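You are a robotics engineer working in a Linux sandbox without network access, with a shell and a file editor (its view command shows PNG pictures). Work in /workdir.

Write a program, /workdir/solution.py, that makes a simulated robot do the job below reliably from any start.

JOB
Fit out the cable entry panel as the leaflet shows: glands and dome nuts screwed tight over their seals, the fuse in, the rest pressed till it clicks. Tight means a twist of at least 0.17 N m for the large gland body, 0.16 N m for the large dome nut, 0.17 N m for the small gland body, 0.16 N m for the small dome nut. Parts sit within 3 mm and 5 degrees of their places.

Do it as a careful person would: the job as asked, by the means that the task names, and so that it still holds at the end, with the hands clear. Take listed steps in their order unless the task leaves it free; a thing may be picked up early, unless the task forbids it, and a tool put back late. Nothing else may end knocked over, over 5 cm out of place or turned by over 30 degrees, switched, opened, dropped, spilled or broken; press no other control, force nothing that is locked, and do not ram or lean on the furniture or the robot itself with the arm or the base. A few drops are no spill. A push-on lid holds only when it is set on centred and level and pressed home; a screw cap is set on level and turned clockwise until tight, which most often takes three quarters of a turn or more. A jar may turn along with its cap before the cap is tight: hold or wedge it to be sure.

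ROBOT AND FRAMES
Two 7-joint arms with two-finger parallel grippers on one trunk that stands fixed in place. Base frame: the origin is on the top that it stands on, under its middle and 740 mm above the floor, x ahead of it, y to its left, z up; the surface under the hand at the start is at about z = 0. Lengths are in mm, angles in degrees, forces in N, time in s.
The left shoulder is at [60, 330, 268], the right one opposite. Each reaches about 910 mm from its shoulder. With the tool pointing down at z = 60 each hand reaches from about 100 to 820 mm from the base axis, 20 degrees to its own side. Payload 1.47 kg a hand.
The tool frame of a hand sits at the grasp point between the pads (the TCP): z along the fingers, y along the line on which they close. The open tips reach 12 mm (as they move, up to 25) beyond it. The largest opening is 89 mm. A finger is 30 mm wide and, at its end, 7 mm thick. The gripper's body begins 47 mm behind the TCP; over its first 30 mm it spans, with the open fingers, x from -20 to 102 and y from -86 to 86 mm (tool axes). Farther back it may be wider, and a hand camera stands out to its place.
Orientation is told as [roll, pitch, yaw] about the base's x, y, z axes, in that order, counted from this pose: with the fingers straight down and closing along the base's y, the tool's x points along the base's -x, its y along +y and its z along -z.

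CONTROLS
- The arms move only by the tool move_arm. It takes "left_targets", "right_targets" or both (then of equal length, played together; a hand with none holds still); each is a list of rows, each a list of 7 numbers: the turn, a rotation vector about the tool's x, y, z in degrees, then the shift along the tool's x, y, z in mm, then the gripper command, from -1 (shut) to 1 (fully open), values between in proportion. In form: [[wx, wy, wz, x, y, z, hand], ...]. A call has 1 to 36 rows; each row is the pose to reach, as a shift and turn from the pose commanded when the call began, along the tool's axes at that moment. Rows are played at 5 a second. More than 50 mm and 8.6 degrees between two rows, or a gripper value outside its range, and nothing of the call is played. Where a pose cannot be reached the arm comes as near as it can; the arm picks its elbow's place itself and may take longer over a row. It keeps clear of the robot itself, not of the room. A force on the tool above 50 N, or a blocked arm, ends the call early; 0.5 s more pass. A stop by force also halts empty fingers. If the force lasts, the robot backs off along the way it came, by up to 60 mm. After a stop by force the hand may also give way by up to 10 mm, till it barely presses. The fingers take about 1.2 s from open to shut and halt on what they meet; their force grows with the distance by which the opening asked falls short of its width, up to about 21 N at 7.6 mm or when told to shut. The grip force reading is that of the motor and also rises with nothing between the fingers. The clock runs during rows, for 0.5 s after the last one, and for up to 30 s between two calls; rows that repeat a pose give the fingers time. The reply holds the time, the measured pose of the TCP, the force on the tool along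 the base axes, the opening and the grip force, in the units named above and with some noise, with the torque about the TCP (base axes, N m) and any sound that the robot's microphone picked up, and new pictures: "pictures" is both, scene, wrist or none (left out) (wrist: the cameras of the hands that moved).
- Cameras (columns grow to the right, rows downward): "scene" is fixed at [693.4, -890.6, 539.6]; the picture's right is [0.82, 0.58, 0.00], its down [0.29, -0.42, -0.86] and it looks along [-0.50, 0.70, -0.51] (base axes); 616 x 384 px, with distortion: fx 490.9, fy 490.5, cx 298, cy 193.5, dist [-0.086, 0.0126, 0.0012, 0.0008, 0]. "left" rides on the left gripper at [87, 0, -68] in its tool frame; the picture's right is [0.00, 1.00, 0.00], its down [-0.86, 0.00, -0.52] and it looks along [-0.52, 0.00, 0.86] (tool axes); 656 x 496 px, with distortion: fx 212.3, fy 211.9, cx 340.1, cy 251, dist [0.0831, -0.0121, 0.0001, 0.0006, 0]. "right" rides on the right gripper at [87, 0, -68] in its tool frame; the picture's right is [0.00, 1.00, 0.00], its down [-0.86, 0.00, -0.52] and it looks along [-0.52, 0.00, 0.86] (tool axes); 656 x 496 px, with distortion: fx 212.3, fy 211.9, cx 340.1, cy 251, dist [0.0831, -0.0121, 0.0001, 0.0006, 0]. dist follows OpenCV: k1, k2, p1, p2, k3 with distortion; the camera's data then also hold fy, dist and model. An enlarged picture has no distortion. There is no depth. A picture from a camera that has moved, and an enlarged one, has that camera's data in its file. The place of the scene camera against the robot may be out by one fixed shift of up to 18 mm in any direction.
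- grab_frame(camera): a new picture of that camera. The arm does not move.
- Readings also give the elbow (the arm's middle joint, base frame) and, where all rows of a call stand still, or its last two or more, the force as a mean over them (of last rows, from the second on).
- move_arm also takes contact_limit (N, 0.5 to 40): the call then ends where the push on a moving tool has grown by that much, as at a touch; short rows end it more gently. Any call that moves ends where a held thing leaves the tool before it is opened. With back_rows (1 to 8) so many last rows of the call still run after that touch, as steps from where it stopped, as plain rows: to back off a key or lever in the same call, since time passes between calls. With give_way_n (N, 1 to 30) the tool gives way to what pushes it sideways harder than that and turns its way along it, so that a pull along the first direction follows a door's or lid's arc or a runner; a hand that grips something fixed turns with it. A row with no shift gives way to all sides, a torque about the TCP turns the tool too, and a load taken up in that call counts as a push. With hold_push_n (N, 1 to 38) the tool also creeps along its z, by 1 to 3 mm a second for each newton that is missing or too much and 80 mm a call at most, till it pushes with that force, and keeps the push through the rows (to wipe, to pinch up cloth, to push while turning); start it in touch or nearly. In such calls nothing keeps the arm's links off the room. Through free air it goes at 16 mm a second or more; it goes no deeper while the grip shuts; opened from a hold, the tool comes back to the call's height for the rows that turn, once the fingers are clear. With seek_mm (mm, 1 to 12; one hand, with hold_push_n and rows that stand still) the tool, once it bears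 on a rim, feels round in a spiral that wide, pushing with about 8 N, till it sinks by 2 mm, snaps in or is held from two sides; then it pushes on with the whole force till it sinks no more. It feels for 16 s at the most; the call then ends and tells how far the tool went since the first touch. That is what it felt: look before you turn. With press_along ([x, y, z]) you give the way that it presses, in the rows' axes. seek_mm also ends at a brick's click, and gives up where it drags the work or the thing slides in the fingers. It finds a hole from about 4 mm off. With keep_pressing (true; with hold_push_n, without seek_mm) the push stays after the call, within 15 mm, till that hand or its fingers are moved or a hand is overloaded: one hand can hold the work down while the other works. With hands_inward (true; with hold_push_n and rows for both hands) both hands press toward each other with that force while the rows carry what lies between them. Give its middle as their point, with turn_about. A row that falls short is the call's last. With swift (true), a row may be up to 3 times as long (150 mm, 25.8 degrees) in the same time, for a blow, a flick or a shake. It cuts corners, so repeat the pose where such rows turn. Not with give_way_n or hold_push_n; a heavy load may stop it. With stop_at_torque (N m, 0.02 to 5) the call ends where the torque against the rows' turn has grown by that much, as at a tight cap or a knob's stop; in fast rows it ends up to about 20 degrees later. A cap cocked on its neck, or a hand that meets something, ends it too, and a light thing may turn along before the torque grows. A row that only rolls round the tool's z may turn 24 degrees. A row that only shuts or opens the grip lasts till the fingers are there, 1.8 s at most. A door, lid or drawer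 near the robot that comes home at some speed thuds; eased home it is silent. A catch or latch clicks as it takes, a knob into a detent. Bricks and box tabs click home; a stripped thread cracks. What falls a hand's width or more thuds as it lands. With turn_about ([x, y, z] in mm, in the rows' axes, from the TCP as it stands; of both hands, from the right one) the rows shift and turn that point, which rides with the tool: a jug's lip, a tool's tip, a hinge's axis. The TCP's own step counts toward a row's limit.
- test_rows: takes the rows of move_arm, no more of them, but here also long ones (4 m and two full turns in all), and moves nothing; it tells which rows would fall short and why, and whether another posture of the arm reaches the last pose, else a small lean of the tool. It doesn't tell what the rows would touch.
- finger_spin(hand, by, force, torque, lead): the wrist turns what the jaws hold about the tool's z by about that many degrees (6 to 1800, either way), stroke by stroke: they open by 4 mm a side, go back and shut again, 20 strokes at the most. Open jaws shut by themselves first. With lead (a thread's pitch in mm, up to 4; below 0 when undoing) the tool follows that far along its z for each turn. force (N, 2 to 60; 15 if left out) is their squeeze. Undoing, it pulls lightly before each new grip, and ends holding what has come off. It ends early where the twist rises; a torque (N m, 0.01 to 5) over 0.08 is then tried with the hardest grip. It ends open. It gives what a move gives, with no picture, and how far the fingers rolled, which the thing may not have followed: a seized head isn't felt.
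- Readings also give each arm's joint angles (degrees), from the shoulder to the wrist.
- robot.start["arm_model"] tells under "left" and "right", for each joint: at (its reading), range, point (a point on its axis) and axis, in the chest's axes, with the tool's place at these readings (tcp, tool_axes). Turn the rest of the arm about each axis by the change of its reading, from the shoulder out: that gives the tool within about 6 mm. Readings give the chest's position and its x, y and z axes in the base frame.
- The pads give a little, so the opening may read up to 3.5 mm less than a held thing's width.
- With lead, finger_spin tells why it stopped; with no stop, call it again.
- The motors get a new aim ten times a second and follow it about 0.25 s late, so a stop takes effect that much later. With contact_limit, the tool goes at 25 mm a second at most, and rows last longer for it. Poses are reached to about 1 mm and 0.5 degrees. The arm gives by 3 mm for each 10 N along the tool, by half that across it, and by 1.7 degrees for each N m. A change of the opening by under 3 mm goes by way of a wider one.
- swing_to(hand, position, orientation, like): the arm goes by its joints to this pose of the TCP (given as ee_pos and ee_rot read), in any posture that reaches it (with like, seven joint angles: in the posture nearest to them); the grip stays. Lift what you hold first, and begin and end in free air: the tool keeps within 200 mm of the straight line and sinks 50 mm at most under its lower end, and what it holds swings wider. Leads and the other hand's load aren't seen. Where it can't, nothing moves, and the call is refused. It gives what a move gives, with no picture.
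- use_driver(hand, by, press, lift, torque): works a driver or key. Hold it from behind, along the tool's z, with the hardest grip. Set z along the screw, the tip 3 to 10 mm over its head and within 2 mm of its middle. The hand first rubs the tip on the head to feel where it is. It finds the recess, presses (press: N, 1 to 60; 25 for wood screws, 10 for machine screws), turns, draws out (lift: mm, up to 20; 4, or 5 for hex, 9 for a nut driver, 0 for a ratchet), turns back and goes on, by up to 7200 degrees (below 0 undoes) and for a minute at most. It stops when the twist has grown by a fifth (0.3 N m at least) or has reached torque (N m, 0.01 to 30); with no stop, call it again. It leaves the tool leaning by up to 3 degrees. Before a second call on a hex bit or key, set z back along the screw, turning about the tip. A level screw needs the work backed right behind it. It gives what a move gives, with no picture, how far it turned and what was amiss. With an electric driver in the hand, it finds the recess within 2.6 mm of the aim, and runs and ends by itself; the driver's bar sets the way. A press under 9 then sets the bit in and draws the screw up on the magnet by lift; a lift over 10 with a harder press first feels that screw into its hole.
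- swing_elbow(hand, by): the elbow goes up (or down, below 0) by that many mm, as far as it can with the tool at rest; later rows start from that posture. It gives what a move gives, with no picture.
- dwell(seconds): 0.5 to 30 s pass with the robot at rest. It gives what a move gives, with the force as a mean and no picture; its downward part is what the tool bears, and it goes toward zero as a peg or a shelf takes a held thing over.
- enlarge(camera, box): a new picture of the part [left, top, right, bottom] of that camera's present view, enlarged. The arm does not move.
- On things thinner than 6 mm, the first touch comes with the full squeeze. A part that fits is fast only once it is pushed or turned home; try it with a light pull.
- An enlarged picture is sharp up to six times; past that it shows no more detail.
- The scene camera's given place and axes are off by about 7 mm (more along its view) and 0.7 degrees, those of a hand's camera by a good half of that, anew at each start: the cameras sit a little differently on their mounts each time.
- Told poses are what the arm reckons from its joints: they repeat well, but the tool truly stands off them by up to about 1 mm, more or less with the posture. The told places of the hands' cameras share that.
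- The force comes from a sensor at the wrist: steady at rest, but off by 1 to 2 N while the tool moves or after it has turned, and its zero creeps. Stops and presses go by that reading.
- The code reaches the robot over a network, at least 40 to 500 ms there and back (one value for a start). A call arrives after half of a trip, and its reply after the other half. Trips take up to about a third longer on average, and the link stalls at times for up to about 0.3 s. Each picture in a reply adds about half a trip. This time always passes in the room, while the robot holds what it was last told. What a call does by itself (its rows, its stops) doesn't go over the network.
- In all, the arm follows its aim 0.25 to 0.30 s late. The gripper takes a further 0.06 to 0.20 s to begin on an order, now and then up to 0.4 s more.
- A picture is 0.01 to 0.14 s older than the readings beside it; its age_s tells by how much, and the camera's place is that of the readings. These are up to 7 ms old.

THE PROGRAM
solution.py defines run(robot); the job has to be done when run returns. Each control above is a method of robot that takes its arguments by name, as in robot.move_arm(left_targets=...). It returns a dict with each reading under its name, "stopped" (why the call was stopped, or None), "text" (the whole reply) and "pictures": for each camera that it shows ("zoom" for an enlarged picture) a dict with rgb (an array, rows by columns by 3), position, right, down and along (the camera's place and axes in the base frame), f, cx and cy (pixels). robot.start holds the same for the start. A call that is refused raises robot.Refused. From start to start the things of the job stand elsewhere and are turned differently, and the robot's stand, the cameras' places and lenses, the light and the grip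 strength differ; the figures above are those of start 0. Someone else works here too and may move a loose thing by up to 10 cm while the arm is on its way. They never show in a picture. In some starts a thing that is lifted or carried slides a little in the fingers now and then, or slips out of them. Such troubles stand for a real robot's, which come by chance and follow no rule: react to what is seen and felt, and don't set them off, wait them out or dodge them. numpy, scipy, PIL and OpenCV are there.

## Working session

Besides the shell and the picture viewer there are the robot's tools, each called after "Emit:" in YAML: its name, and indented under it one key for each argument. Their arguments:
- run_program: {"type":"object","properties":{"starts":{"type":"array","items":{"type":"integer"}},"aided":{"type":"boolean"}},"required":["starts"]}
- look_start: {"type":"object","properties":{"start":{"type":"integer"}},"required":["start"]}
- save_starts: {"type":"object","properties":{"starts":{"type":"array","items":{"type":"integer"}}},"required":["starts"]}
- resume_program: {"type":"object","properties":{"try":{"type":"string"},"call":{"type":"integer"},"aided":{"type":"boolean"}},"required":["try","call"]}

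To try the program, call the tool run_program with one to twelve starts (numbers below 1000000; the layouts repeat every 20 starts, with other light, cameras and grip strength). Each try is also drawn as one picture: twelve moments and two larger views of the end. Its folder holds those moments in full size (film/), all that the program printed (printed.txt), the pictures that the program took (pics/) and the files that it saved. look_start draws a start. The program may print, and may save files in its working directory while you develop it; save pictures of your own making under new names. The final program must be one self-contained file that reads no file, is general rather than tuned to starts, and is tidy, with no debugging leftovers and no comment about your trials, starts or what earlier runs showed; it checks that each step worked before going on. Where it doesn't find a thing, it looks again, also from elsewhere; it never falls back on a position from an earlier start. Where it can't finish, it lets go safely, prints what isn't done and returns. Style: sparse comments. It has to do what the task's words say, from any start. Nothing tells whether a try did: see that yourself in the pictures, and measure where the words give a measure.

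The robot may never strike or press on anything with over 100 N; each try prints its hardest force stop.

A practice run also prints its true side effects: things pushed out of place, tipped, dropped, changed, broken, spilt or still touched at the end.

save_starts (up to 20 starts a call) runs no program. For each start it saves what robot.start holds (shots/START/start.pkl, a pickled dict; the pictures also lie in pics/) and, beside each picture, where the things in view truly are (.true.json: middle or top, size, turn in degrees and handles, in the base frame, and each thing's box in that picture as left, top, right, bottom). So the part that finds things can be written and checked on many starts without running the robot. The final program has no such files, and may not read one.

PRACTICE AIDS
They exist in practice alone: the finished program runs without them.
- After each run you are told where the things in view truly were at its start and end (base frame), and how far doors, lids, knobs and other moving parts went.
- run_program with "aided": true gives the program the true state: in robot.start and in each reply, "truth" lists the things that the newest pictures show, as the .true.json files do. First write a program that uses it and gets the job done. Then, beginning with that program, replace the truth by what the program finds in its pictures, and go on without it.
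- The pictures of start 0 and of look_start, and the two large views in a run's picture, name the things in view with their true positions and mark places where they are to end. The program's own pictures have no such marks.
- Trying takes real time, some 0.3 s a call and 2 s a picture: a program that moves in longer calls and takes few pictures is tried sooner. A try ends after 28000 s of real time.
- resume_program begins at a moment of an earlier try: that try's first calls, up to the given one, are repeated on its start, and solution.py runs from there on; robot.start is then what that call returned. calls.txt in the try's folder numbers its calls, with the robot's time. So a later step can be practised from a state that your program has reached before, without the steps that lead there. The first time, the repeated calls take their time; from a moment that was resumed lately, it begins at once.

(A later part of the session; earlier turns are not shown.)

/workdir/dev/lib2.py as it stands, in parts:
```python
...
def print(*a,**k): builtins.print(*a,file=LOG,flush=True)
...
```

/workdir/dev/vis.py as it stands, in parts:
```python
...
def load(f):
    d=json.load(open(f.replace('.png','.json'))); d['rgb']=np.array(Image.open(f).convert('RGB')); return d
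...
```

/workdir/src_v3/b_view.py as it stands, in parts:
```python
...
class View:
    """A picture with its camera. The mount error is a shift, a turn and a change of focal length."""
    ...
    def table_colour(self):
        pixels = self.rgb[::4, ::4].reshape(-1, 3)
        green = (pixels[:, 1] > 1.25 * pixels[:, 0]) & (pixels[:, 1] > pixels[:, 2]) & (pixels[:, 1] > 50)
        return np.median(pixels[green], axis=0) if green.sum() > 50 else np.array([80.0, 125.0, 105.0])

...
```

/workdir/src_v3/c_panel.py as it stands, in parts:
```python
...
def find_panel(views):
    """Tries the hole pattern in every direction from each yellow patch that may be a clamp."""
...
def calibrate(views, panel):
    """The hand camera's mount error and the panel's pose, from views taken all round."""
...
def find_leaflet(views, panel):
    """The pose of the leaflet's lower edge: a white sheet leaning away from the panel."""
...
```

View /workdir/v/b.png

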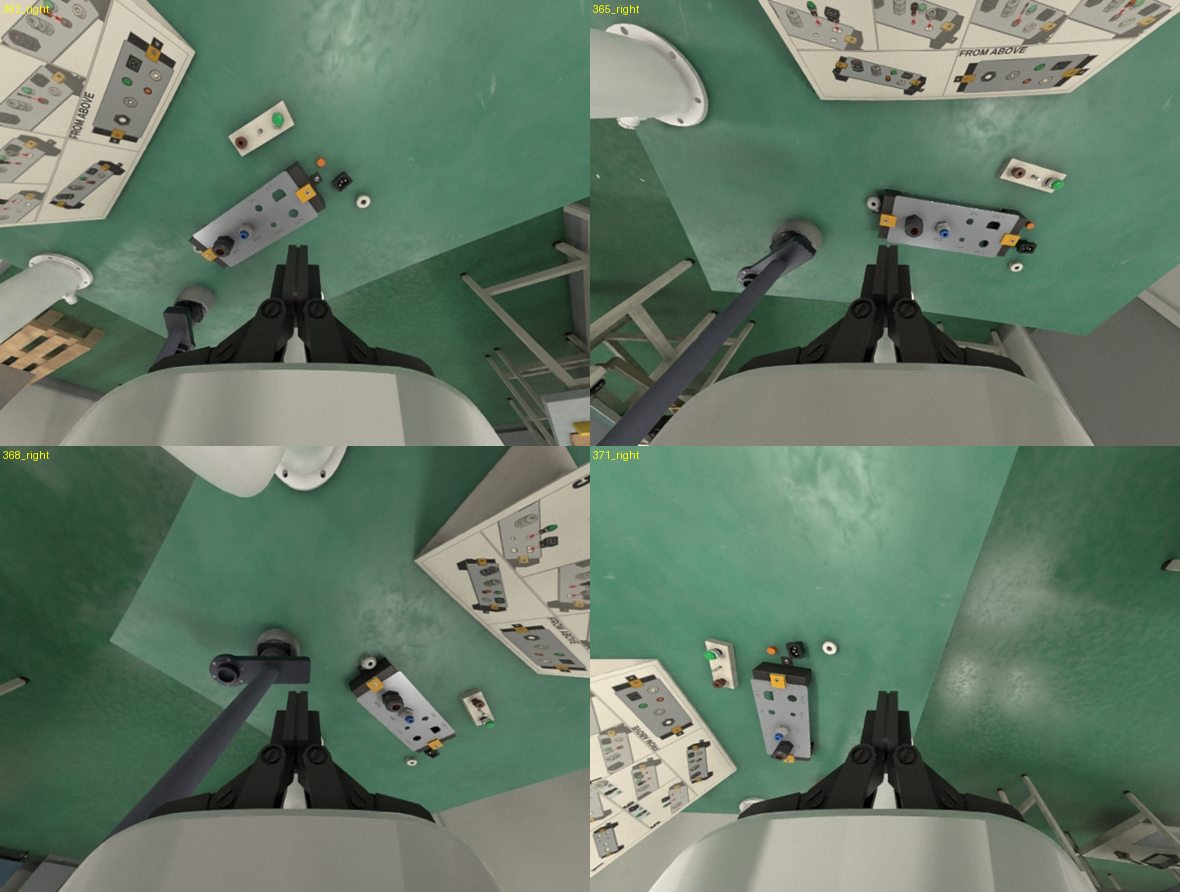

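View /workdir/v/a.png

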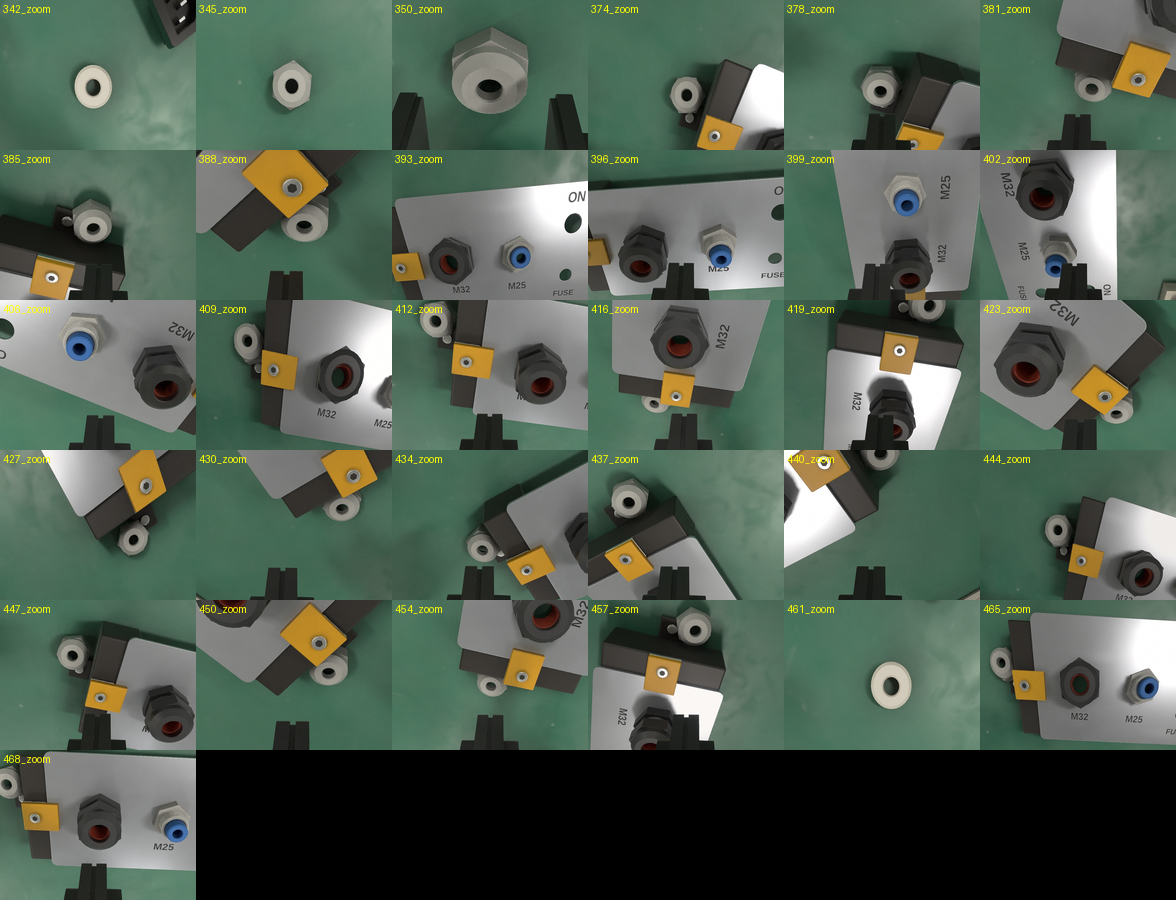

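```bash
cd /workdir; cat dev/vis.py; cat src/b_view.py; cat runs/041_start398/pics/374_zoom.json; cat src/e_parts.py; cat src/d_shape.py
```

```text
import sys,glob,pickle,json,time,os
import numpy as np
from PIL import Image
sys.path.insert(0,'/workdir/dev')
def fmt(x):
    if isinstance(x,(np.ndarray,np.floating,float)): return str(np.round(np.asarray(x,float),2).tolist()).replace(', ',',')
    if isinstance(x,(list,tuple)): return '['+','.join(fmt(v) for v in x)+']'
    return str(x)
QUIET=[False]
def trace(*a):
    if not QUIET[0]: print(*map(fmt,a))
def keep(*a,**k): pass
def truth(*a): return ""
for f in sorted(glob.glob('/workdir/src/[a-y]_*.py')): exec(compile(open(f).read(),f,'exec'))
def load(f):
    d=json.load(open(f.replace('.png','.json'))); d['rgb']=np.array(Image.open(f).convert('RGB')); return d
def canvas(v): return np.ascontiguousarray(np.clip(v.rgb,0,255).astype(np.uint8))
def dots(im,uv,c=(255,0,255),r=0):
    for u in uv:
        if np.isfinite(u).all() and abs(u).max()<5000: cv2.circle(im,(int(round(u[0])),int(round(u[1]))),r,c,-1)
def sheet(ims,cols,scale=1,out='/workdir/v/a.png'):
    h=max(i.shape[0] for i in ims); w=max(i.shape[1] for i in ims)
    ims=[np.pad(i,((0,h-i.shape[0]),(0,w-i.shape[1]),(0,0))) for i in ims]; ims+=[ims[0]*0]*(-len(ims)%cols)
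    big=np.vstack([np.hstack(ims[i:i+cols]) for i in range(0,len(ims),cols)])
    if scale!=1: big=cv2.resize(big,None,fx=scale,fy=scale,interpolation=cv2.INTER_AREA if scale<1 else cv2.INTER_CUBIC)
    Image.fromarray(big).save(out)
def label(im,t,y=14): cv2.putText(im,t,(3,y),0,.5,(255,255,0),1,cv2.LINE_AA); return im
def cases(pattern):
    out=[]
    for f in sorted(glob.glob(f'/workdir/runs/{pattern}/cases.pkl')):
        with open(f,'rb') as h:
            while True:
                try: c=pickle.load(h)
                except EOFError: break
                c['run']=f.split('/')[-2]; c['hand']=Pose(*c['hand']); out.append(c)
    return out
def view(c): return View(c['picture'],c['mount'],c['table'])
PART={p.name:p for p in PARTS}
SEAT=Pose(np.array([87,0,-68.]),np.array([[0,1,0],[-.857,0,-.515],[-.515,0,.857]]).T)
def tile(v,items,size=380,pad=1.5,mid=None,rad=None):
    sh,P=items[0]; im=canvas(v); mid=P([0,0,sh.height/2]) if mid is None else mid; c=v.project(mid); s=(rad or max(sh.radius,sh.height/2)*pad)/v.pixel_size(mid)
    A=np.array([[1,0,s-c[0]],[0,1,s-c[1]]])*size/2/s
    im=cv2.warpAffine(im,A,(size,size),flags=cv2.INTER_CUBIC); im=(255*(im/255.)**.7).astype(np.uint8)
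    for (sh,P),col in zip(items,[(255,0,255),(255,255,0),(0,255,255)]): dots(im,v.project(P(sh.visible(P,v)[0]))@A[:,:2].T+A[:,2],col,1)
    return im


# ---------------------------------------------------------------- pictures

class View:
    """A picture with its camera. The mount error is a shift, a turn and a change of focal length."""

    def __init__(self, picture, mount=np.zeros(7), table=None):
        self.rgb = cv2.GaussianBlur(np.asarray(picture["rgb"], np.float32), (0, 0), 0.7)
        axes = np.array([picture[key] for key in ("right", "down", "along")], float).T
        self.told = Pose(np.array(picture["position"], float), axes)
        self.told_focal = np.array([picture["f"], picture.get("fy", picture["f"])], float)
        self.centre = np.array([picture["cx"], picture["cy"]], float)
        self.dist = np.array(picture.get("dist", np.zeros(5)), float)
        self.size = np.array(self.rgb.shape[1::-1])
        self.table = self.table_colour() if table is None else table
        self.hand, self.fingers, self.screens = None, [], []
        self.remount(mount)

    def remount(self, mount):
        self.pose = self.told @ Pose(mount[:3], spin(mount[3:6]))
        self.focal = self.told_focal * (1 + mount[6] / 100)

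    def table_colour(self):
        pixels = self.rgb[::4, ::4].reshape(-1, 3)
        green = (pixels[:, 1] > 1.25 * pixels[:, 0]) & (pixels[:, 1] > pixels[:, 2]) & (pixels[:, 1] > 50)
        return np.median(pixels[green], axis=0) if green.sum() > 50 else np.array([80.0, 125.0, 105.0])

    def project(self, points):
        local = (points - self.pose.p) @ self.pose.R
        depth = np.where(local[..., 2] > 0.4 * np.hypot(local[..., 0], local[..., 1]), local[..., 2], np.nan)
        x, y = local[..., 0] / depth, local[..., 1] / depth
        k1, k2, p1, p2, k3 = self.dist
        r2 = x * x + y * y
        k = 1 + r2 * (k1 + r2 * (k2 + r2 * k3))
        bent = [x * k + 2 * p1 * x * y + p2 * (r2 + 2 * x * x), y * k + p1 * (r2 + 2 * y * y) + 2 * p2 * x * y]
        return np.stack(bent, -1) * self.focal + self.centre

    def cast(self, pixels, z):
        k = np.array([[self.focal[0], 0, self.centre[0]], [0, self.focal[1], self.centre[1]], [0, 0, 1]])
        flat = cv2.undistortPoints(np.asarray(pixels, float).reshape(-1, 1, 2), k, self.dist)[:, 0]
        rays = np.c_[flat, np.ones(len(flat))] @ self.pose.R.T
        return self.pose.p + rays * ((z - self.pose.p[2]) / np.minimum(rays[:, 2], -1e-3))[:, None]

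    def pixel_size(self, point):
        return (point - self.pose.p) @ self.pose.R[:, 2] / self.focal[0]

    def sample(self, image, pixels):
        """Values of a float image at pixels; NaN outside the picture."""
        flat = np.nan_to_num(pixels.reshape(-1, 2), nan=-9.0).astype(np.float32)
        table = np.pad(flat, ((0, 1024 - len(flat) % 1024), (0, 0))).reshape(-1, 1024, 2)
        values = cv2.remap(image, table, None, cv2.INTER_LINEAR, borderValue=(np.nan,) * 4)
        return values.reshape(-1, *image.shape[2:])[:len(flat)].reshape(pixels.shape[:-1] + image.shape[2:])

    def at(self, image, points):
        return self.sample(image, self.project(points))

    @cached_property
    def tones(self):
        """Lightness, redness and blueness against the table top; 0 is neutral in the last two."""
        logs = np.log(self.rgb + 6) - np.log(self.table + 6).astype(np.float32)
        return np.dstack([logs.mean(2), logs[..., 0] - logs[..., 1] - 0.42, logs[..., 2] - logs[..., 1] - 0.16])

    @cached_property
    def matter(self):
        """From 0 where the green table shows to 1 where something else does."""
        light, red, blue = np.moveaxis(self.tones, 2, 0)
        green = -red / 0.42 * np.exp(np.clip(light, 0, 0.4))
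        signs = (0.75 - green) / 0.5, (-red - 0.65) / 0.2, (blue - 0.05) / 0.2, (-0.9 - light) / 0.4
        return np.clip(np.max(signs, axis=0), 0, 1)

    def edges(self, points, tangents, reach):
        """Looks across model edges, up to reach mm either way: where they show, their normals and contrast."""
        pixels = self.project(points)
        normals = unit(self.project(points + 0.1 * tangents) - pixels) @ [[0, -1], [1, 0]]
        span = max(2.5, reach / np.median(self.pixel_size(points)))
        steps = np.arange(-np.ceil(span) - 1, np.ceil(span) + 1.1, 0.5)
        profile = self.sample(self.rgb, pixels[:, None] + steps[:, None] * normals[:, None])
        slope = np.nan_to_num(np.linalg.norm(profile[:, 2:] - profile[:, :-2], axis=2))
        peaks = (slope[:, 1:-1] >= slope[:, :-2]) & (slope[:, 1:-1] > slope[:, 2:])
        steps = steps[2:-2]
        best = np.argmax(peaks * np.sqrt(slope[:, 1:-1]) * np.exp(-(steps / span) ** 2), axis=1)
        rows = np.arange(len(points))
        before, peak, after = (slope[rows, best + k] for k in range(3))
        offset = steps[best] + 0.25 * (after - before) / np.maximum(2 * peak - before - after, 1e-3)
        contrast = peak * peaks[rows, best] / np.sqrt(profile[rows, best + 2].mean(1) + 10)
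        seen = np.isfinite(profile).all(axis=(1, 2))
        return pixels + offset[:, None] * normals, normals, np.where(seen, contrast, np.nan)


def align(views, model, guess, spread, reaches, start=None):
    """Fits parameters so that a model's edges fall on those in the views.

    model(x, view) gives the visible edge points and tangents in the model's own frame and a function
    that turns parameters and such points into pixels. Returns the parameters and the share of edges found.
    """
    x, spread = np.array(guess if start is None else start, float), np.array(spread, float)
    free = np.flatnonzero(spread)
    support = 0.0
    for reach in reaches:
        matches = []
        for view in views:
            points, tangents, place = model(x, view)
            if len(points) > 5:
                world = place(x, points)
                found, normals, contrast = view.edges(world, place(x, points + tangents) - world, reach)
                seen = np.isfinite(contrast)
                matches.append((view, place, points[seen], found[seen], normals[seen], contrast[seen],
                                view.pixel_size(world[seen])))
        if sum(len(match[2]) for match in matches) < 10:
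            return x, 0.0

        def gaps(x):
            return np.concatenate([((view.project(place(x, points)) - found) * normals).sum(1) * scale
                                   for view, place, points, found, normals, _, scale in matches])

        trust = np.clip(np.concatenate([match[5] for match in matches]) - 0.2, 0, 1)
        noise = np.maximum(0.25 * reach, 0.5 * np.concatenate([match[6] for match in matches]))
        gap = gaps(x)
        slopes = np.stack([(gaps(x + 0.01 * np.eye(len(x))[k]) - gap) / 0.01 for k in free], 1)
        gap, slopes = np.nan_to_num(gap, nan=99.0), np.nan_to_num(slopes)
        step = np.zeros(len(free))
        for _ in range(6):
            # Neighbouring edge points share their errors, hence the 0.1.
            weights = 0.1 * trust / (1 + ((gap + slopes @ step) / noise / 1.5) ** 2) ** 2 / noise ** 2
            stiffness = slopes.T @ (weights[:, None] * slopes) + np.diag(spread[free] ** -2.0)
            step = np.linalg.solve(stiffness, (guess - x)[free] / spread[free] ** 2 - slopes.T @ (weights * gap))
        x[free] += step
        support = np.mean(np.clip(2 * trust, 0, 1) / (1 + ((gap + slopes @ step) / noise / 2) ** 4))
    return x, support
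{"position": [221.8, -21.9, 192.8], "right": [0.8828, -0.4697, 0.0023], "down": [-0.4037, -0.7562, 0.5149], "along": [-0.2401, -0.4555, -0.8572], "f": 568.0, "cx": 360.4, "cy": 621.7, "age_s": 0.028}

# ---------------------------------------------------------------- the parts

def gland_body(thread, flats, neck, bore):
    solids = lathe((0, thread), (8, thread)) + prism(8, 18, hexagon(flats)) + lathe((18, neck), (30, neck))
    return Shape(solids, [(30, bore), (0, bore - 2.5)], 60)


def dome_nut(flats, bore):
    solids = prism(0, 13, hexagon(flats)) + lathe((13, flats / 2), (16.4, flats / 2), (20.7, flats / 2 - 4.1))
    return Shape(solids, [(20.7, bore + 0.7), (20, bore), (0, flats / 2 - 2.7)], 60)


def seal(radius, bore):
    return Shape(lathe((0, radius), (20.5, radius), (22, radius - 1.5)), [(21, bore)])


def inlet():
    corner = np.array([[18, 12], [16, 14]])
    flange = np.vstack([corner, corner[::-1] * [-1, 1], -corner, corner[::-1] * [1, -1]])
    pins = [(25, rectangle(1.1, 2) + centre) for centre in ([-7, -2], [7, -2], [0, 2])]
    return Shape(prism(0, 17, keyed(13.7, 9.6, 6)) + prism(17, 27, flange), [(27, keyed(12.5, 8.3, 5))] + pins, 360)


INDICATOR = Shape(lathe((0, 7.7), (20, 7.7), (20, 11), (28, 11), (28, 9.1), (35, 8.8)))
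HOLDER = Shape(lathe((0, 6.3), (20, 6.3), (20, 10), (30.7, 10)), [(30.2, 3.4)])
GROMMET = Shape(lathe((0, 10.7), (7, 10.7), (7, 15), (15, 15), (17, 13)), [(17, 6.9), (16, 5.9)])
FUSE = Shape(lathe((0, 3.1), (31.5, 3.1)))
CAP = Shape(lathe((0, 7.9), (13.2, 7.9), (14, 7.1)), [(0, 3.4)])

# Tips: how far above its foot a part is gripped. Entry, seat: its foot's height at the opening and when home.
Part = namedtuple("Part", "name kind shape tone tips hole entry seat")
REVERSIBLE, LATCHING = ("seal", "fuse"), ("snap", "cap")
BLACK, GREY = (-0.55, 0, 0), (0.45, 0, 0)
PARTS = [
    Part("large gland body", "body", gland_body(15.3, 37, 15.8, 12.7), BLACK, 10.5, "M32", 45, 37),
    Part("small gland body", "body", gland_body(12, 30, 12.2, 9.1), GREY, 10.5, "M25", 45, 37),
    Part("red gland seal", "seal", seal(12.4, 7.9), (-0.1, 0.75, -0.25), 15.5, "M32", 68, 55),
    Part("blue gland seal", "seal", seal(8.9, 4.4), (0, -0.5, 0.45), 15.5, "M25", 68, 55),
    Part("large dome nut", "nut", dome_nut(37, 8.6), BLACK, 3, "M32", 77, 62),
    Part("small dome nut", "nut", dome_nut(30, 5.0), GREY, 3, "M25", 77, 62),
    Part("green indicator", "snap", INDICATOR, (-0.3, -1.15, -0.6), 22.5, "ON", 45, 25),
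    Part("mains inlet", "snap", inlet(), BLACK, 19.5, "230 V", 45, 29.5),
    Part("fuse holder", "snap", HOLDER, (-0.25, 0.25, -0.14), 23, "FUSE", 45, 25),
    Part("white grommet", "snap", GROMMET, (0.6, 0, 0), 9.5, "DATA", 45, 38),
    Part("fuse", "fuse", FUSE, GREY, 24, "FUSE", 56, 34),
    Part("fuse cap", "cap", CAP, (0.1, 0.5, -0.6), 3.5, "FUSE", 63, 56),
]


# ---------------------------------------------------------------- shapes

class Solid:
    """The convex body between two rings of corners that run anticlockwise."""

    def __init__(self, low, high):
        self.low, self.high = low, high
        self.sides = unit(np.cross(np.roll(low, -1, axis=0) - low, high - low))
        axis = unit(high.mean(0) - low.mean(0))
        self.normals = np.vstack([self.sides, axis, -axis])
        self.offsets = (self.normals * np.vstack([low, high[0], low[0]])).sum(1)

    def contains(self, points):
        return (points @ self.normals.T < self.offsets).all(1)

    def hides(self, points, eye, margin):
        room = self.offsets + margin - points @ self.normals.T
        rate = (eye - points) @ self.normals.T
        share = room / np.where(rate == 0, 1e-9, rate)
        return np.where(rate >= 0, share, 1).min(1) > np.maximum(np.where(rate < 0, share, 0).max(1), 0)


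def in_sight(points, eye, solids, margin):
    hidden = np.zeros(len(points), bool)
    for solid in solids:
        hidden |= solid.hides(points, eye, margin)
    return ~hidden


def lathe(*profile):
    rings = [at_height(polygon(radius), z) for z, radius in profile]
    return [Solid(low, high) for low, high in zip(rings, rings[1:]) if high[0, 2] > low[0, 2]]


def prism(low, high, outline):
    return [Solid(at_height(outline, low), at_height(outline, high))]


def hexagon(across_flats):
    return polygon(across_flats / np.sqrt(3), 6)


class Shape:
    """A stack of solids standing on z = 0, with the rims of its openings. Period is its symmetry in degrees."""

    def __init__(self, solids, rims=(), period=0):
        self.solids, self.period = solids, period
        self.corners = np.vstack([np.vstack([solid.low, solid.high]) for solid in solids])
        self.height, self.radius = self.corners[:, 2].max(), np.linalg.norm(self.corners[:, :2], axis=1).max()
        self.spacing = min(1.5, self.radius / 8)
        rings = {ring.tobytes(): ring for solid in solids for ring in (solid.low, solid.high)}
        creases = [around(ring, self.spacing) for ring in rings.values()]
        creases += [along(s.low, s.high, self.spacing)[:2] for s in solids if len(s.low) < 10]
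        self.creases = [np.vstack(column) for column in zip(*creases)]
        self.surface = np.vstack([self.creases[0]] + [along(solid.low, solid.high, 1.5)[0] for solid in solids])
        self.rims = [around(at_height(polygon(rim) if np.isscalar(rim) else rim, z), self.spacing) for z, rim in rims]
        volumes = [np.ptp(solid.low[:, :2], axis=0).prod() * (solid.high - solid.low)[0, 2] for solid in solids]
        self.middle = np.average([(solid.low + solid.high)[0, 2] / 2 for solid in solids], weights=volumes) * UP

    def outline(self, eye):
        """The edge points that an eye sees, and their tangents."""
        edges = [self.creases]
        for solid in self.solids:
            facing = (solid.sides * (eye - solid.low)).sum(1) > 0
            limb = facing != np.roll(facing, 1)
            if len(solid.low) >= 10 and limb.any():
                edges.append(along(solid.low[limb], solid.high[limb], self.spacing)[:2])
        points, tangents = (np.vstack(column) for column in zip(*edges))
        keep = in_sight(points, eye, self.solids, -0.05)
        keep &= np.linalg.norm(np.cross(tangents, unit(eye - points)), axis=1) > 0.35
        rims = [rim for rim in self.rims if (eye[2] > self.height if rim[0][0, 2] else eye[2] < 0)]
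        return [np.vstack(column) for column in zip((points[keep], tangents[keep]), *rims)]

    def toppled(self):
        """The ways other than upright in which it can lie on a level floor, each tipped about the y axis."""
        rests = []
        for roll in (0, 90, 180, 270) if self.period == 360 else (90,):
            side = (self.corners - self.middle) @ turn("z", roll).T[:, ::2]
            hull = cv2.convexHull(side.round(1).astype(np.float32))[:, 0].astype(float)
            for start, end in zip(hull, np.roll(hull, -1, axis=0)):
                length, way = np.linalg.norm(end - start), unit(end - start)
                tilt = round(bearing(way)) % 360
                if length > 4 and -2 < -start @ way < length + 2 and (0 < tilt < 180 or (tilt, roll) == (180, 90)):
                    rests.append(self.resting(turn("zy", [roll, tilt])))
        return rests

    def resting(self, turned):
        """Its pose, turned like this, with its middle over the origin and its lowest corner on z = 0."""
        return Pose(-(turned @ self.middle) * [1, 1, 0] - (self.corners @ turned[2]).min() * UP, turned)

    def visible(self, pose, view):
        points, tangents = self.outline(pose.inverse()(view.pose.p))
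        keep = in_sight(pose(points), view.pose.p, view.screens, 0.4)
        return points[keep], tangents[keep]

    def across(self, angle):
        """Its width between jaws that are turned against it by this angle."""
        return np.ptp(self.corners @ turn("z", angle)[:, 1])

    def placed(self, pose):
        return [Solid(pose(solid.low), pose(solid.high)) for solid in self.solids]

    def box(self, pose, margin):
        side = self.radius + margin
        return pose(grid([-side, side], [-side, side], [-margin / 2, self.height + margin / 2]))


def standing_out(shape, pose, view):
    """1 if there is matter all along the inside of the shape's silhouette and bare table all along the outside."""
    mask = np.zeros(view.size[::-1], np.uint8)
    for solid in shape.placed(pose):
        pixels = np.nan_to_num(view.project(np.vstack([solid.low, solid.high])))
        cv2.fillConvexPoly(mask, cv2.convexHull(np.clip(pixels, -3000, 3000).astype(np.int32)), 1)
    depths = (cv2.distanceTransform(side, cv2.DIST_L2, 5) * view.pixel_size(pose.p) for side in (mask, 1 - mask))
    inner, outer = (view.matter[(depth > 0.5) & (depth < 2.5)] for depth in depths)
    return inner.sum() / max(inner.size, 1) - outer.sum() / max(outer.size, 1)


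def slopes_of(view, point, blur):
    """The picture's slopes along its rows and columns, after a blur of so many mm at the point."""
    sigma = blur / view.pixel_size(point)
    smooth = cv2.GaussianBlur(view.rgb, (0, 0), sigma)
    gain = 2.5 * np.hypot(sigma, 1) / 8 / np.sqrt(smooth.mean(2, keepdims=True) + 10)
    return [cv2.Sobel(smooth, -1, *order) * gain.astype(np.float32) for order in ((1, 0), (0, 1))]


def edginess(x, y, cos, sin):
    """How much these slopes look like an edge with that normal."""
    across, lengthwise = (np.linalg.norm(slope, axis=-1) for slope in (x * cos + y * sin, y * cos - x * sin))
    return np.nan_to_num(np.tanh(across / 2) - np.tanh(lengthwise / 2))


def search(shape, views, poses, shifts, blur):
    """Among the poses, each moved by each of the shifts, the one whose outline best lies on edges."""
    scores = np.zeros((len(poses), len(shifts)))
    for view in views:
        slopes = slopes_of(view, poses[0].p, blur)
        for row, pose in zip(scores, poses):
            points, tangents = (array[::2] for array in shape.visible(pose, view))
            if len(points) < 5:
                continue
            normals = unit(view.project(pose(points + 0.1 * tangents)) - view.project(pose(points))) @ [[0, -1], [1, 0]]
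            pixels = view.project(pose(points) + shifts[:, None])
            row += edginess(*(view.sample(slope, pixels) for slope in slopes), normals[:, :1], normals[:, 1:]).mean(1)
    pose, shift = peak_of(scores)
    return poses[pose].shifted(shifts[shift]), scores.max() / len(views)


def hunt(shape, views, turns, places, blur=1.4):
    """A rough search for the shape in many turns with its middle at many places. Gives poses, best first."""
    centre, scores = places.mean(0), np.zeros((len(turns), len(places)), np.float32)
    poses = [Pose(centre - R @ shape.middle, R) for R in turns]
    for view in views:
        slopes = slopes_of(view, centre, blur)
        maps = np.pad([edginess(*slopes, np.cos(k * np.pi / 12), np.sin(k * np.pi / 12)) for k in range(12)], 1)[1:-1]
        spots = np.nan_to_num(view.project(places)).astype(np.float32).T[..., None] + 1.5
        scales = (view.pixel_size(centre) / view.pixel_size(places)).astype(np.float32)[:, None]
        for row, pose in zip(scores, poses):
            points, tangents = shape.outline(pose.inverse()(view.pose.p))
            points, tangents = (array[::len(points) // 50 + 1] for array in (points, tangents))
            pixels = np.nan_to_num(view.project(pose(points)))
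            normals = np.nan_to_num(view.project(pose(points + 0.1 * tangents)) - pixels) @ [[0, -1], [1, 0]]
            x, y = spots + scales * (pixels - view.project(centre)).astype(np.float32).T[:, None]
            x, y = (np.clip(axis.astype(np.int32), 0, size + 1) for axis, size in zip((x, y), view.size))
            row += maps[np.round(bearing(normals.T) / 15).astype(int) % 12, y, x].mean(1)
    return [poses[k].shifted(places[scores[k].argmax()] - centre) for k in np.argsort(-scores.max(1))]


def refine(shape, views, guess, spread, reaches=(1.5, 1, 0.6, 0.4), frame=None, start=None):
    """Fits a shape's pose. Spread is the doubt about the guess: three shifts and three turns of the frame."""
    frame = guess if frame is None else frame

    def pose_of(x):
        return frame @ Pose(x[:3], spin(x[3:])) @ frame.inverse() @ guess

    def model(x, view):
        return *shape.visible(pose_of(x), view), lambda x, points: pose_of(x)(points)

    if start is not None:
        step = frame.inverse() @ start @ guess.inverse() @ frame
        start = np.r_[step.p, spin_of(step.R)]
    x, support = align(views, model, np.zeros(6), spread, reaches, start)
    return pose_of(x), support
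```

```bash
cd /workdir; cat src/g_arm.py src/a_base.py src/z_run.py; cat dev/build.sh; cat dev/x8.py; cat dev/x5.py
```

```text
# ---------------------------------------------------------------- arm

class Arm:
    """One arm, moved in the base frame. It keeps track of the commanded pose, from which rows count."""

    def __init__(self, robot, side):
        self.robot, self.side = robot, side
        self.sign = 1 if side == "left" else -1
        self.shoulder = np.array([60.0, 330.0 * self.sign, 0.0])
        self.snaps = self.pops = 0
        self.read(robot.start)
        self.asked = self.opening
        self.aim, self.fixes = self.pose, 1
        self.lens = View(robot.start["pictures"][side])
        self.seat = self.pose.inverse() @ self.lens.told
        self.mount = np.zeros(7)

    def read(self, reply):
        def reading(name):
            return np.array(reply[f"{self.side}_{name}"], float)
        self.pose = Pose(reading("ee_pos"), turn("xyz", reading("ee_rot")) @ DOWN)
        self.force, self.moment = reading("contact_force"), reading("moment")
        self.opening, self.joints = float(reading("opening")), reading("joint angles")
        self.stopped = reply["stopped"] or ""
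        self.short = "out of reach" in reply["text"]
        for line in reply["text"].splitlines():
            if line.startswith("heard:"):
                self.snaps += line.count("snap")
                self.pops += line.count("pop")
        keep("reply", self, reply)

    @property
    def clicks(self):
        """How many catches have been heard to take and not to come loose again."""
        return self.snaps - self.pops

    def azimuth(self, point):
        return bearing(point - self.shoulder)

    def twist(self, pose):
        """The hand's turn on the arm: 0 with the camera on the side away from the shoulder."""
        return wrap(pose.yaw - self.azimuth(pose.p) - 180)

    def wound(self):
        wrist = self.sign * self.joints[6]
        return wrist + wrap(self.twist(self.aim) - wrist)

    def is_contorted(self):
        wrist = wrap(self.sign * self.joints[6] - self.twist(self.aim))
        return self.aim.tilt < 150 or abs(wrist) > 45 or abs(self.joints[2]) > 90

    def point_at(self, radius, azimuth, z):
        return self.shoulder + level([0, 0, z], azimuth)([radius, 0, 0])

    def posed(self, point, twist):
        return hanging(point, self.azimuth(point) + 180 + twist)

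    def rows(self, poses, opening=None):
        grip = np.clip((self.asked if opening is None else opening) / 44.4 - 1, -1, 1)
        rows, last = [], np.zeros(3)
        for pose in poses:
            step = self.aim.inverse() @ pose
            vector = spin_of(step.R)
            last = min((vector + 360 * k * unit(vector) for k in (0, -1, 1)), key=lambda v: np.linalg.norm(v - last))
            rows.append([*map(float, last), *map(float, step.p), float(grip)])
        return rows

    def reaches(self, poses, opening=None):
        poses = poses[::-1][::len(poses) // 24 + 1][::-1]
        try:
            reply = self.robot.test_rows(**{f"{self.side}_targets": self.rows(poses, opening)})
        except self.robot.Refused:
            return False
        return "fall short" not in reply["text"]

    def play(self, poses, **options):
        self.read(self.robot.move_arm(**{f"{self.side}_targets": self.rows(poses)}, pictures="none", **options))
        path, self.aim = [self.aim] + poses, poses[-1]
        trace("   move", len(poses), options, self)
        if self.short or "hold_push_n" in options:
            self.aim, self.fixes = self.pose, 0
        elif self.stopped:
            path = [a.toward(b, share) for a, b in zip(path, path[1:]) for share in np.linspace(0, 1, 12)]
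            self.aim, self.fixes = min(path, key=self.pose.apart), min(self.fixes, 1)
        return not (self.stopped or self.short)

    def line(self, goal, step=45.0, start=None):
        start = self.aim if start is None else start
        angle = np.linalg.norm(spin_of(start.R.T @ goal.R))
        count = int(np.ceil(max(np.linalg.norm(goal.p - start.p) / step, angle / 8, 1e-3)))
        return [start.toward(goal, k / count) for k in range(1, count + 1)]

    def follow(self, poses, **options):
        return all(self.play(poses[k:k + 36], **options) for k in range(0, len(poses), 36))

    def glide(self, poses):
        """Moves through free air, settles, and corrects the idea of the commanded pose by the reading."""
        path, load = [self.aim] + poses, np.linalg.norm(self.force)
        if not self.follow(poses + poses[-1:]):
            return False
        if np.linalg.norm(self.force) > load + 12:
            trace("   BUMP")
            self.follow(self.line(path[-3:][0]))
            return False
        self.fixes = 1 if self.aim.apart(self.pose) > 2.5 else min(self.fixes + 1, 6)
        self.aim = self.aim.toward(self.pose, 1 / self.fixes)
        return True

    def go(self, goal, step=45.0):
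        for _ in range(3):
            if self.glide(self.line(goal, step)):
                if self.aim.apart(goal) < 1.6:
                    return True
            elif "left the tool" not in self.stopped:
                break
        return False

    def swing(self, point):
        """Goes by its joints to hang over the point, with the whole arm in one upright plane."""
        pose, like = self.posed(point, 0), [-self.sign * float(self.azimuth(point)), 0, 0, 110, 0, 70, 0]
        try:
            self.read(self.robot.swing_to(hand=self.side, position=point.tolist(),
                                          orientation=[0, 0, float(wrap(pose.yaw))], like=like))
        except self.robot.Refused:
            return False
        trace("   swing", self.joints, self)
        self.aim, self.fixes = self.pose, 1
        return True

    def raise_elbow(self):
        """Left to itself, the elbow drifts sideways until the shoulder's joints are at their ends."""
        if abs(self.joints[1]) > 15 and 30 < abs(self.joints[2]) < 90:
            self.read(self.robot.swing_elbow(hand=self.side, by=300))
            trace("   elbow", self.joints)
            self.fixes = 1

    def jaws(self, opening):
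        self.asked = opening
        self.play([self.aim])

    def lower(self, depth, limit, step=1.0):
        """Goes straight down. False if it met more than limit newtons on the way."""
        poses = self.line(self.aim.shifted(-depth * UP), step)
        return self.follow(poses + poses[-1:], contact_limit=limit)

    def lift(self, height, step=30.0):
        return self.go(self.aim.shifted(height * UP), step)

    def roll(self, angle, lead=0.0, rate=23.0, rest=0, **options):
        """Turns the hand clockwise, as seen from above, sinking by lead mm a turn."""
        shares = np.linspace(0, 1, int(np.ceil(abs(angle) / rate)) + 1)[1:]
        poses = [self.aim @ level(lead * angle / 360 * share * UP, angle * share) for share in shares]
        return self.follow(poses + poses[-1:] * rest, **options)

    def view_of(self, picture):
        view = View(picture, self.mount, self.lens.table)
        # The camera's place is taken from the hand's, so that what is seen and what is moved share one frame.
        view.hand = Pose(self.pose.p, view.told.R @ self.seat.R.T)
        view.told = view.hand @ self.seat
        view.remount(self.mount)
        view.fingers = [block(view.hand, *corners) for corners in finger_blocks(self.opening)]
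        keep("picture", self, picture, view)
        return view

    def picture(self):
        return self.view_of(self.robot.grab_frame(camera=self.side)["pictures"][self.side])

    def close_up(self, points):
        """An enlarged picture that takes in these points."""
        self.lens.told = self.pose @ self.seat
        self.lens.remount(self.mount)
        pixels = np.clip(np.nan_to_num(self.lens.project(points)), 0, self.lens.size - 1)
        half = np.clip((pixels.max(0) - pixels.min(0)) / 2, [55, 42], self.lens.size / 2)
        middle = np.clip((pixels.max(0) + pixels.min(0)) / 2, half, self.lens.size - half)
        box = [float(value) for value in np.r_[middle - half, middle + half]]
        return self.view_of(self.robot.enlarge(camera=self.side, box=box)["pictures"]["zoom"])
"""Fits out the cable entry panel: two glands, indicator, inlet, fuse holder, grommet, fuse and cap."""
from collections import namedtuple
from functools import cached_property
from itertools import chain

import cv2
import numpy as np
from scipy import ndimage
from scipy.optimize import least_squares
from scipy.spatial.transform import Rotation

UP = np.array([0.0, 0.0, 1.0])
DOWN = np.diag([-1.0, 1.0, -1.0])


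class Trouble(Exception):
    pass


# ---------------------------------------------------------------- geometry

def wrap(angle, period=360.0):
    return (angle + period / 2) % period - period / 2


def turn(axes, angles):
    return Rotation.from_euler(axes, angles, degrees=True).as_matrix()


def spin(vector):
    return Rotation.from_rotvec(vector, degrees=True).as_matrix()


def spin_of(matrix):
    return Rotation.from_matrix(matrix).as_rotvec(degrees=True)


def unit(vectors):
    return vectors / (np.linalg.norm(vectors, axis=-1, keepdims=True) + 1e-12)


def bearing(vector):
    return np.degrees(np.arctan2(vector[1], vector[0]))


class Pose(namedtuple("Pose", "p R")):
    def __call__(self, points):
        return np.asarray(points, float) @ self.R.T + self.p

    def __matmul__(self, other):
        return Pose(self(other.p), self.R @ other.R)

    def inverse(self):
        return Pose(-self.R.T @ self.p, self.R.T)

    def shifted(self, step):
        return Pose(self.p + step, self.R)

    def toward(self, other, share):
        return Pose(self.p + share * (other.p - self.p), self.R @ spin(share * spin_of(self.R.T @ other.R)))

    def apart(self, other):
        return np.linalg.norm(np.r_[other.p - self.p, spin_of(self.R.T @ other.R)])

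    @property
    def yaw(self):
        return bearing(self.R[:, 1]) - 90

    @property
    def tilt(self):
        return np.degrees(np.arccos(np.clip(self.R[2, 2], -1, 1)))


def level(point, yaw=0.0):
    return Pose(np.array(point, float), turn("z", yaw))


def hanging(point, yaw):
    return Pose(np.array(point, float), turn("z", yaw) @ DOWN)


def leaning(angle):
    """Leans a hand about its closing line, toward the camera's side."""
    return Pose(np.zeros(3), turn("y", -angle))


def polygon(radius, corners=40):
    angles = np.arange(corners) * 2 * np.pi / corners
    return radius * np.c_[np.cos(angles), np.sin(angles)]


def rectangle(x, y):
    return np.array([[x, y], [-x, y], [-x, -y], [x, -y]], float)


def keyed(x, y, chamfer):
    return np.array([[x, y - chamfer], [x - chamfer, y], [chamfer - x, y], [-x, y - chamfer], [-x, -y], [x, -y]])


def at_height(outline, z):
    return np.c_[outline, np.full(len(outline), float(z))]


def along(starts, ends, spacing):
    """Evenly spaced points on line segments, with each one's direction and segment."""
    counts = np.maximum(1, np.round(np.linalg.norm(ends - starts, axis=1) / spacing)).astype(int)
    index = np.repeat(np.arange(len(starts)), counts)
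    share = (np.arange(len(index)) - (np.cumsum(counts) - counts)[index] + 0.5) / counts[index]
    return starts[index] + share[:, None] * (ends - starts)[index], unit(ends - starts)[index], index


def around(ring, spacing):
    return along(ring, np.roll(ring, -1, axis=0), spacing)[:2]


def peak_of(values):
    return np.unravel_index(values.argmax(), values.shape)


def grid(*axes):
    return np.stack(np.meshgrid(*axes, indexing="ij"), -1).reshape(-1, len(axes))


def run(robot):
    robot = Spy(robot)  # dev
    job = Job(robot)
    try:
        job.choose_arm()
        job.get_bearings()
        keep("setup", job)
        for part in chosen(robot):
            job.fit(part)
    except Exception as trouble:
        trace("TROUBLE", __import__("traceback").format_exc())
        print(f"Stopped: {trouble}")
    try:
        if job.arm is not None:
            job.withdraw()
    except Exception as trouble:
        trace("TROUBLE", __import__("traceback").format_exc())
        print(f"While withdrawing: {trouble}")
    done = [part.name for part, _ in job.fitted]
    missing = [f"the {part.name} is not fitted" for part in PARTS if part.name not in done] + job.doubts
    print("Not done: " + "; ".join(missing) if missing else "The panel is fitted out.")
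    keep("end", job)
#!/bin/bash
# build.sh [experiment.py]
cd /workdir; cat src/[a-y]_*.py dev/hooks.py dev/mode.py ${1:-src/z_run.py} > solution.py; python3 -c "import ast;ast.parse(open('solution.py').read())"

def print(*a):
    if str(a[0]).startswith(('FAIL','[')): builtins.print(*a)
def run(robot):
    robot = Spy(robot); job = Job(robot); job.choose_arm(); job.get_bearings(); keep('setup', job); arm = job.arm
    rng = np.random.default_rng(int(abs(arm.mount[0]) * 1e5))
    todo = {PARTS[k].name for k in rng.permutation(12)[:4]}
    if np.allclose(robot.start['pictures']['scene']['position'], [472.2, -964.8, 466.8], atol=0.2): todo = set()
    carry, survey, make_out = job.carry, job.survey, job.make_out
    def seen_make_out(thing, part, standing):
        pickle.dump(dict(t=DEV['t'], fitted=[(p.name, tuple(q)) for p, q in job.fitted], rack=job.rack and tuple(job.rack), things=[(o.foot, o.radius) for o in job.things if o is not thing]), open('states.pkl', 'ab'))
        return make_out(thing, part, standing)
    job.make_out = seen_make_out
    def bad_carry(part, poses):
        if part.name not in todo: return carry(part, poses)
        todo.discard(part.name); glide, rows = arm.glide, arm.rows
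        def bad_rows(poses, opening=None):
            r = rows(poses, opening); arm.rows = rows
            for row in r[min(rng.integers(3, 10), len(r) - 3):]: row[6] = float(min(1, (job.width + 25) / 44.4 - 1))
            return r
        def bad_glide(way):
            arm.glide = glide; arm.rows = bad_rows; ok = glide(way); arm.jaws(0); trace('FORCED', part.name); return ok
        arm.glide = bad_glide
        return carry(part, poses)
    def seen_survey(*poses):
        n = DEV['n']; S = []; over = job.overhead
        def overhead(*a):
            v = over(*a); S.append(dict(picture=DEV['last'], hand=tuple(v.hand), opening=arm.opening)); return v
        job.overhead = overhead; out = survey(*poses); job.overhead = over
        t = DEV['truth'][job.part.name]; trace('NOW', job.part.name, t['centre'], t['tilt'], job.panel.inverse()(t['centre']).round(), 'seen' if DEV.get('seen', {}).get(job.part.name, 0) > n else 'unseen')
        pickle.dump(dict(t=DEV['t'], views=S, truth=dict(DEV['truth']), name=job.part.name, fitted=[(p.name, tuple(q)) for p, q in job.fitted]), open('surveys.pkl', 'ab'))
        return out
    job.carry, job.survey = bad_carry, seen_survey
    pickle.dump([dict(rgb=v.rgb.astype(np.uint8), told=tuple(v.told), hand=tuple(v.hand)) for v in job.first_views], open('first.pkl', 'wb'))
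    failed = set()
    for part in PARTS:
        if part.hole in failed: continue
        t0 = DEV['t']; forced = part.name in todo
        try: job.fit(part); trace('RESULT ok', part.name, forced, round(DEV['t'] - t0))
        except (Trouble, Setback, robot.Refused) as e:
            trace('RESULT FAIL', part.name, forced, e); failed.add(part.hole); print('FAIL', part.name, e)
            if job.held is not None: arm.lift(60); arm.jaws(job.width + 10); job.held = None
            arm.lift(60)
    job.withdraw(); print(job.doubts)

def run(robot):
    robot = Spy(robot); job = Job(robot); job.choose_arm(); job.get_bearings(); keep('setup', job); arm = job.arm
    rng = np.random.default_rng(int(abs(arm.mount[0]) * 1e5))
    todo = {PARTS[k].name for k in rng.permutation(12)[:4]}
    carry, survey = job.carry, job.survey
    def bad_carry(part, poses):
        if part.name not in todo: return carry(part, poses)
        todo.discard(part.name); glide, rows = arm.glide, arm.rows
        def bad_rows(poses, opening=None):
            r = rows(poses, opening); arm.rows = rows
            for row in r[min(rng.integers(3, 10), len(r) - 3):]: row[6] = float(min(1, (job.width + 25) / 44.4 - 1))
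            return r
        def bad_glide(way):
            arm.glide = glide; arm.rows = bad_rows; ok = glide(way); arm.jaws(0); trace('FORCED', part.name); return ok
        arm.glide = bad_glide
        return carry(part, poses)
    def seen_survey(poses):
        n = DEV['n']; S = []; over = job.overhead
        def overhead(*a):
            v = over(*a); S.append(dict(picture=DEV['last'], hand=tuple(v.hand), opening=arm.opening)); return v
        job.overhead = overhead; out = survey(poses); job.overhead = over
        t = DEV['truth'][job.part.name]; trace('NOW', job.part.name, t['centre'], t['tilt'], job.panel.inverse()(t['centre']).round(), 'seen' if DEV.get('seen', {}).get(job.part.name, 0) > n else 'unseen')
        pickle.dump(dict(t=DEV['t'], views=S, truth=dict(DEV['truth']), name=job.part.name, fitted=[(p.name, tuple(q)) for p, q in job.fitted]), open('surveys.pkl', 'ab'))
        return out
    job.carry, job.survey = bad_carry, seen_survey
    pickle.dump([dict(rgb=v.rgb.astype(np.uint8), told=tuple(v.told), hand=tuple(v.hand)) for v in job.first_views], open('first.pkl', 'wb'))
    failed = set()
    for part in PARTS:
        if part.hole in failed: continue
        t0 = DEV['t']; forced = part.name in todo
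        try: job.fit(part); trace('RESULT ok', part.name, forced, round(DEV['t'] - t0))
        except (Trouble, Setback, robot.Refused) as e:
            trace('RESULT FAIL', part.name, forced, e); failed.add(part.hole); print('FAIL', part.name, e)
            if job.held is not None: arm.jaws(60); job.held = None
            arm.lift(60)
    job.withdraw(); print(job.doubts)
```

```bash
cd /workdir; ls runs/041_start398/pics | grep png | head -16 | tr '\n' ' '; cat src/c_panel.py | sed -n 60,143p
cat > dev/t60.py <<'E'
from vis import *
P='/workdir/runs/041_start398/pics/'
fs=sorted(glob.glob(P+'*.png'))
first=[f for f in fs if f.endswith('_right.png')][1:5]
near=[f for f in fs if f.endswith('_zoom.png')][:4]
print(first,near)
views=[View(load(f)) for f in first]
table=np.median([v.table_colour() for v in views],axis=0)
for v in views: v.table=table
panel=find_panel(views)
mount,panel,sup=calibrate(views,panel)
nv=[View(load(f),mount,table) for f in near]
mount,panel,sup=calibrate(views+nv,panel); print(mount,panel,sup)
leaflet=find_leaflet(views,panel)
pickle.dump((mount,tuple(panel),table,tuple(leaflet)),open('/workdir/dev/s398.pkl','wb'))
E
cd dev; python3 t60.py
```

```text
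000_left.png 000_right.png 000_scene.png 009_right.png 012_right.png 016_right.png 020_right.png 025_zoom.png 028_zoom.png 032_zoom.png 035_zoom.png 040_zoom.png 044_zoom.png 049_zoom.png 058_zoom.png 065_zoom.png             clamp = view.cast(centre, PANEL_TOP + 4)[0]
            if not 150 < area * view.pixel_size(clamp) ** 2 < 3000 or np.linalg.norm(clamp) > 1000:
                continue
            poses = np.vstack([np.c_[clamp[:2] + 142 * end * heading, yaws] for end in (-1, 1)])
            nudges = grid([-4, -2, 0, 2, 4], [-4, -2, 0, 2, 4], [-1, 0, 1])
            poses = (poses[np.argsort(-panel_scores([view], poses))[:3], None] + nudges).reshape(-1, 3)
            scores = panel_scores([view], poses)
            if scores.max() > best_score:
                best, best_score = poses[scores.argmax()], scores.max()
    trace("panel", best, best_score)
    return None if best is None else level([*best[:2], PANEL_TOP], best[2])


def hides_wall(points, tangents, pose, view):
    """Rim points behind which the sheet's own thickness does not show."""
    return (np.cross(UP, tangents) * unit(pose.inverse()(view.pose.p) - points)).sum(1) < 0.12


def calibrate(views, panel):
    """The hand camera's mount error and the panel's pose, from views taken all round."""
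    points, tangents = panel_rims(HOLES)
    centres = at_height([centre for centre, _ in HOLES.values()], 0)

    def pose_of(x):
        return level([x[7], x[8], PANEL_TOP], x[9])

    def model(x, view):
        def place(x, points):
            view.remount(x[:7])
            return pose_of(x)(points)
        keep = hides_wall(points, tangents, pose_of(x), view)
        return points[keep], tangents[keep], place

    guess = np.r_[np.zeros(7), panel.p[:2], panel.yaw]
    spread = np.array([5, 5, 5, 0.7, 0.7, 0.7, 0.2, 15, 15, 4])
    poses = guess[7:] + grid(np.arange(-22, 23, 2), np.arange(-22, 23, 2), np.arange(-3, 4))
    sightings = []
    for view in views:
        view.remount(guess[:7])
        scores = panel_scores([view], poses)
        if scores.max() > 0.6:
            *place, yaw = poses[scores > scores.max() - 0.03].mean(0)
            sightings.append((view, view.project(level([*place, PANEL_TOP], yaw)(centres))))

    def misses(x):
        pixels = [(view.project(model(x, view)[2](x, centres)) - seen) * view.pixel_size(panel.p)
                  for view, seen in sightings]
        return np.nan_to_num(np.r_[np.ravel(pixels) / 3, (x - guess) / spread])

    start = least_squares(misses, guess, loss="soft_l1", x_scale=spread).x
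    x, support = align(views, model, guess, spread, (4, 3, 2, 1, 0.6, 0.6), start)
    trace("calibration", x, support)
    return x[:7], pose_of(x), support


def find_leaflet(views, panel):
    """The pose of the leaflet's lower edge: a white sheet leaning away from the panel."""
    u = np.linspace(-190, 190, 9)
    v = np.linspace(0.08, 0.5, 4)[:, None]
    inner = np.vstack([np.c_[u, np.full(9, 5), np.full(9, 10)]] +
                      [v * BOARD[1] * [0, 1, 1] + [side * 198, 0, 0] for side in (-1, 1)])
    outer = np.vstack([np.c_[u, np.full(9, -12), np.zeros(9)]] +
                      [v * BOARD[1] * [0, 1, 1] + [side * 224, 0, 0] for side in (-1, 1)])
    papers = [view.matter * np.clip(view.tones[..., 0] / 0.2 + 0.5, 0, 1) for view in views]

    def best_of(poses, blur):
        points = spread_out(np.vstack([inner, outer]), poses)
        total = 0
        for view, paper in zip(views, papers):
            seen = view.at(cv2.GaussianBlur(paper, (0, 0), blur), points)
            total = total + np.nan_to_num(seen[:, :len(inner)] - seen[:, len(inner):]).mean(1)
        return poses[np.argsort(-total)[:5]], total.max() / len(views)

    places = grid(np.arange(-300, 301, 25), np.arange(80, 400, 12), np.arange(-42, 43, 6))
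    poses, _ = best_of(np.c_[panel(at_height(places[:, :2], 0))[:, :2], places[:, 2] + panel.yaw], 3)
    nudges = grid(np.arange(-15, 16, 5), np.arange(-15, 16, 5), np.arange(-4, 5, 2))
    poses, score = best_of((poses[:, None] + nudges).reshape(-1, 3), 2)
    if score < 0.15:
        return None
    points, tangents = along(BOARD[[3, 0, 2]], BOARD[[0, 1, 3]], 8)[:2]
    x, _ = align(views, lambda x, view: (points, tangents, lambda x, p: level([x[0], x[1], 0], x[2])(p)),
                 poses[0], [8, 8, 2], (10, 6, 4))
    trace("leaflet", x, score)
    return level([x[0], x[1], 0], x[2])
['/workdir/runs/041_start398/pics/009_right.png', '/workdir/runs/041_start398/pics/012_right.png', '/workdir/runs/041_start398/pics/016_right.png', '/workdir/runs/041_start398/pics/020_right.png'] ['/workdir/runs/041_start398/pics/025_zoom.png', '/workdir/runs/041_start398/pics/028_zoom.png', '/workdir/runs/041_start398/pics/032_zoom.png', '/workdir/runs/041_start398/pics/035_zoom.png']
panel [329.25,-159.3,-46.0] 1.0
calibration [3.83,3.14,-8.01,-0.15,0.32,-0.64,-0.04,326.44,-166.35,-45.02] 0.99
calibration [3.87,1.37,-9.62,-0.41,0.37,-0.5,0.44,326.37,-167.45,-45.11] 0.89
[ 3.87431284  1.36895987 -9.61765696 -0.40880894  0.37418782 -0.49904905
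  0.4392741 ] Pose(p=array([ 326.36857926, -167.44506121,   45.        ]), R=array([[ 0.70578713,  0.70842397,  0.        ],
       [-0.70842397,  0.70578713, -0.        ],
       [-0.        ,  0.        ,  1.        ]])) 0.8943936431432158
leaflet [431.59,59.94,-34.28] 0.76
```

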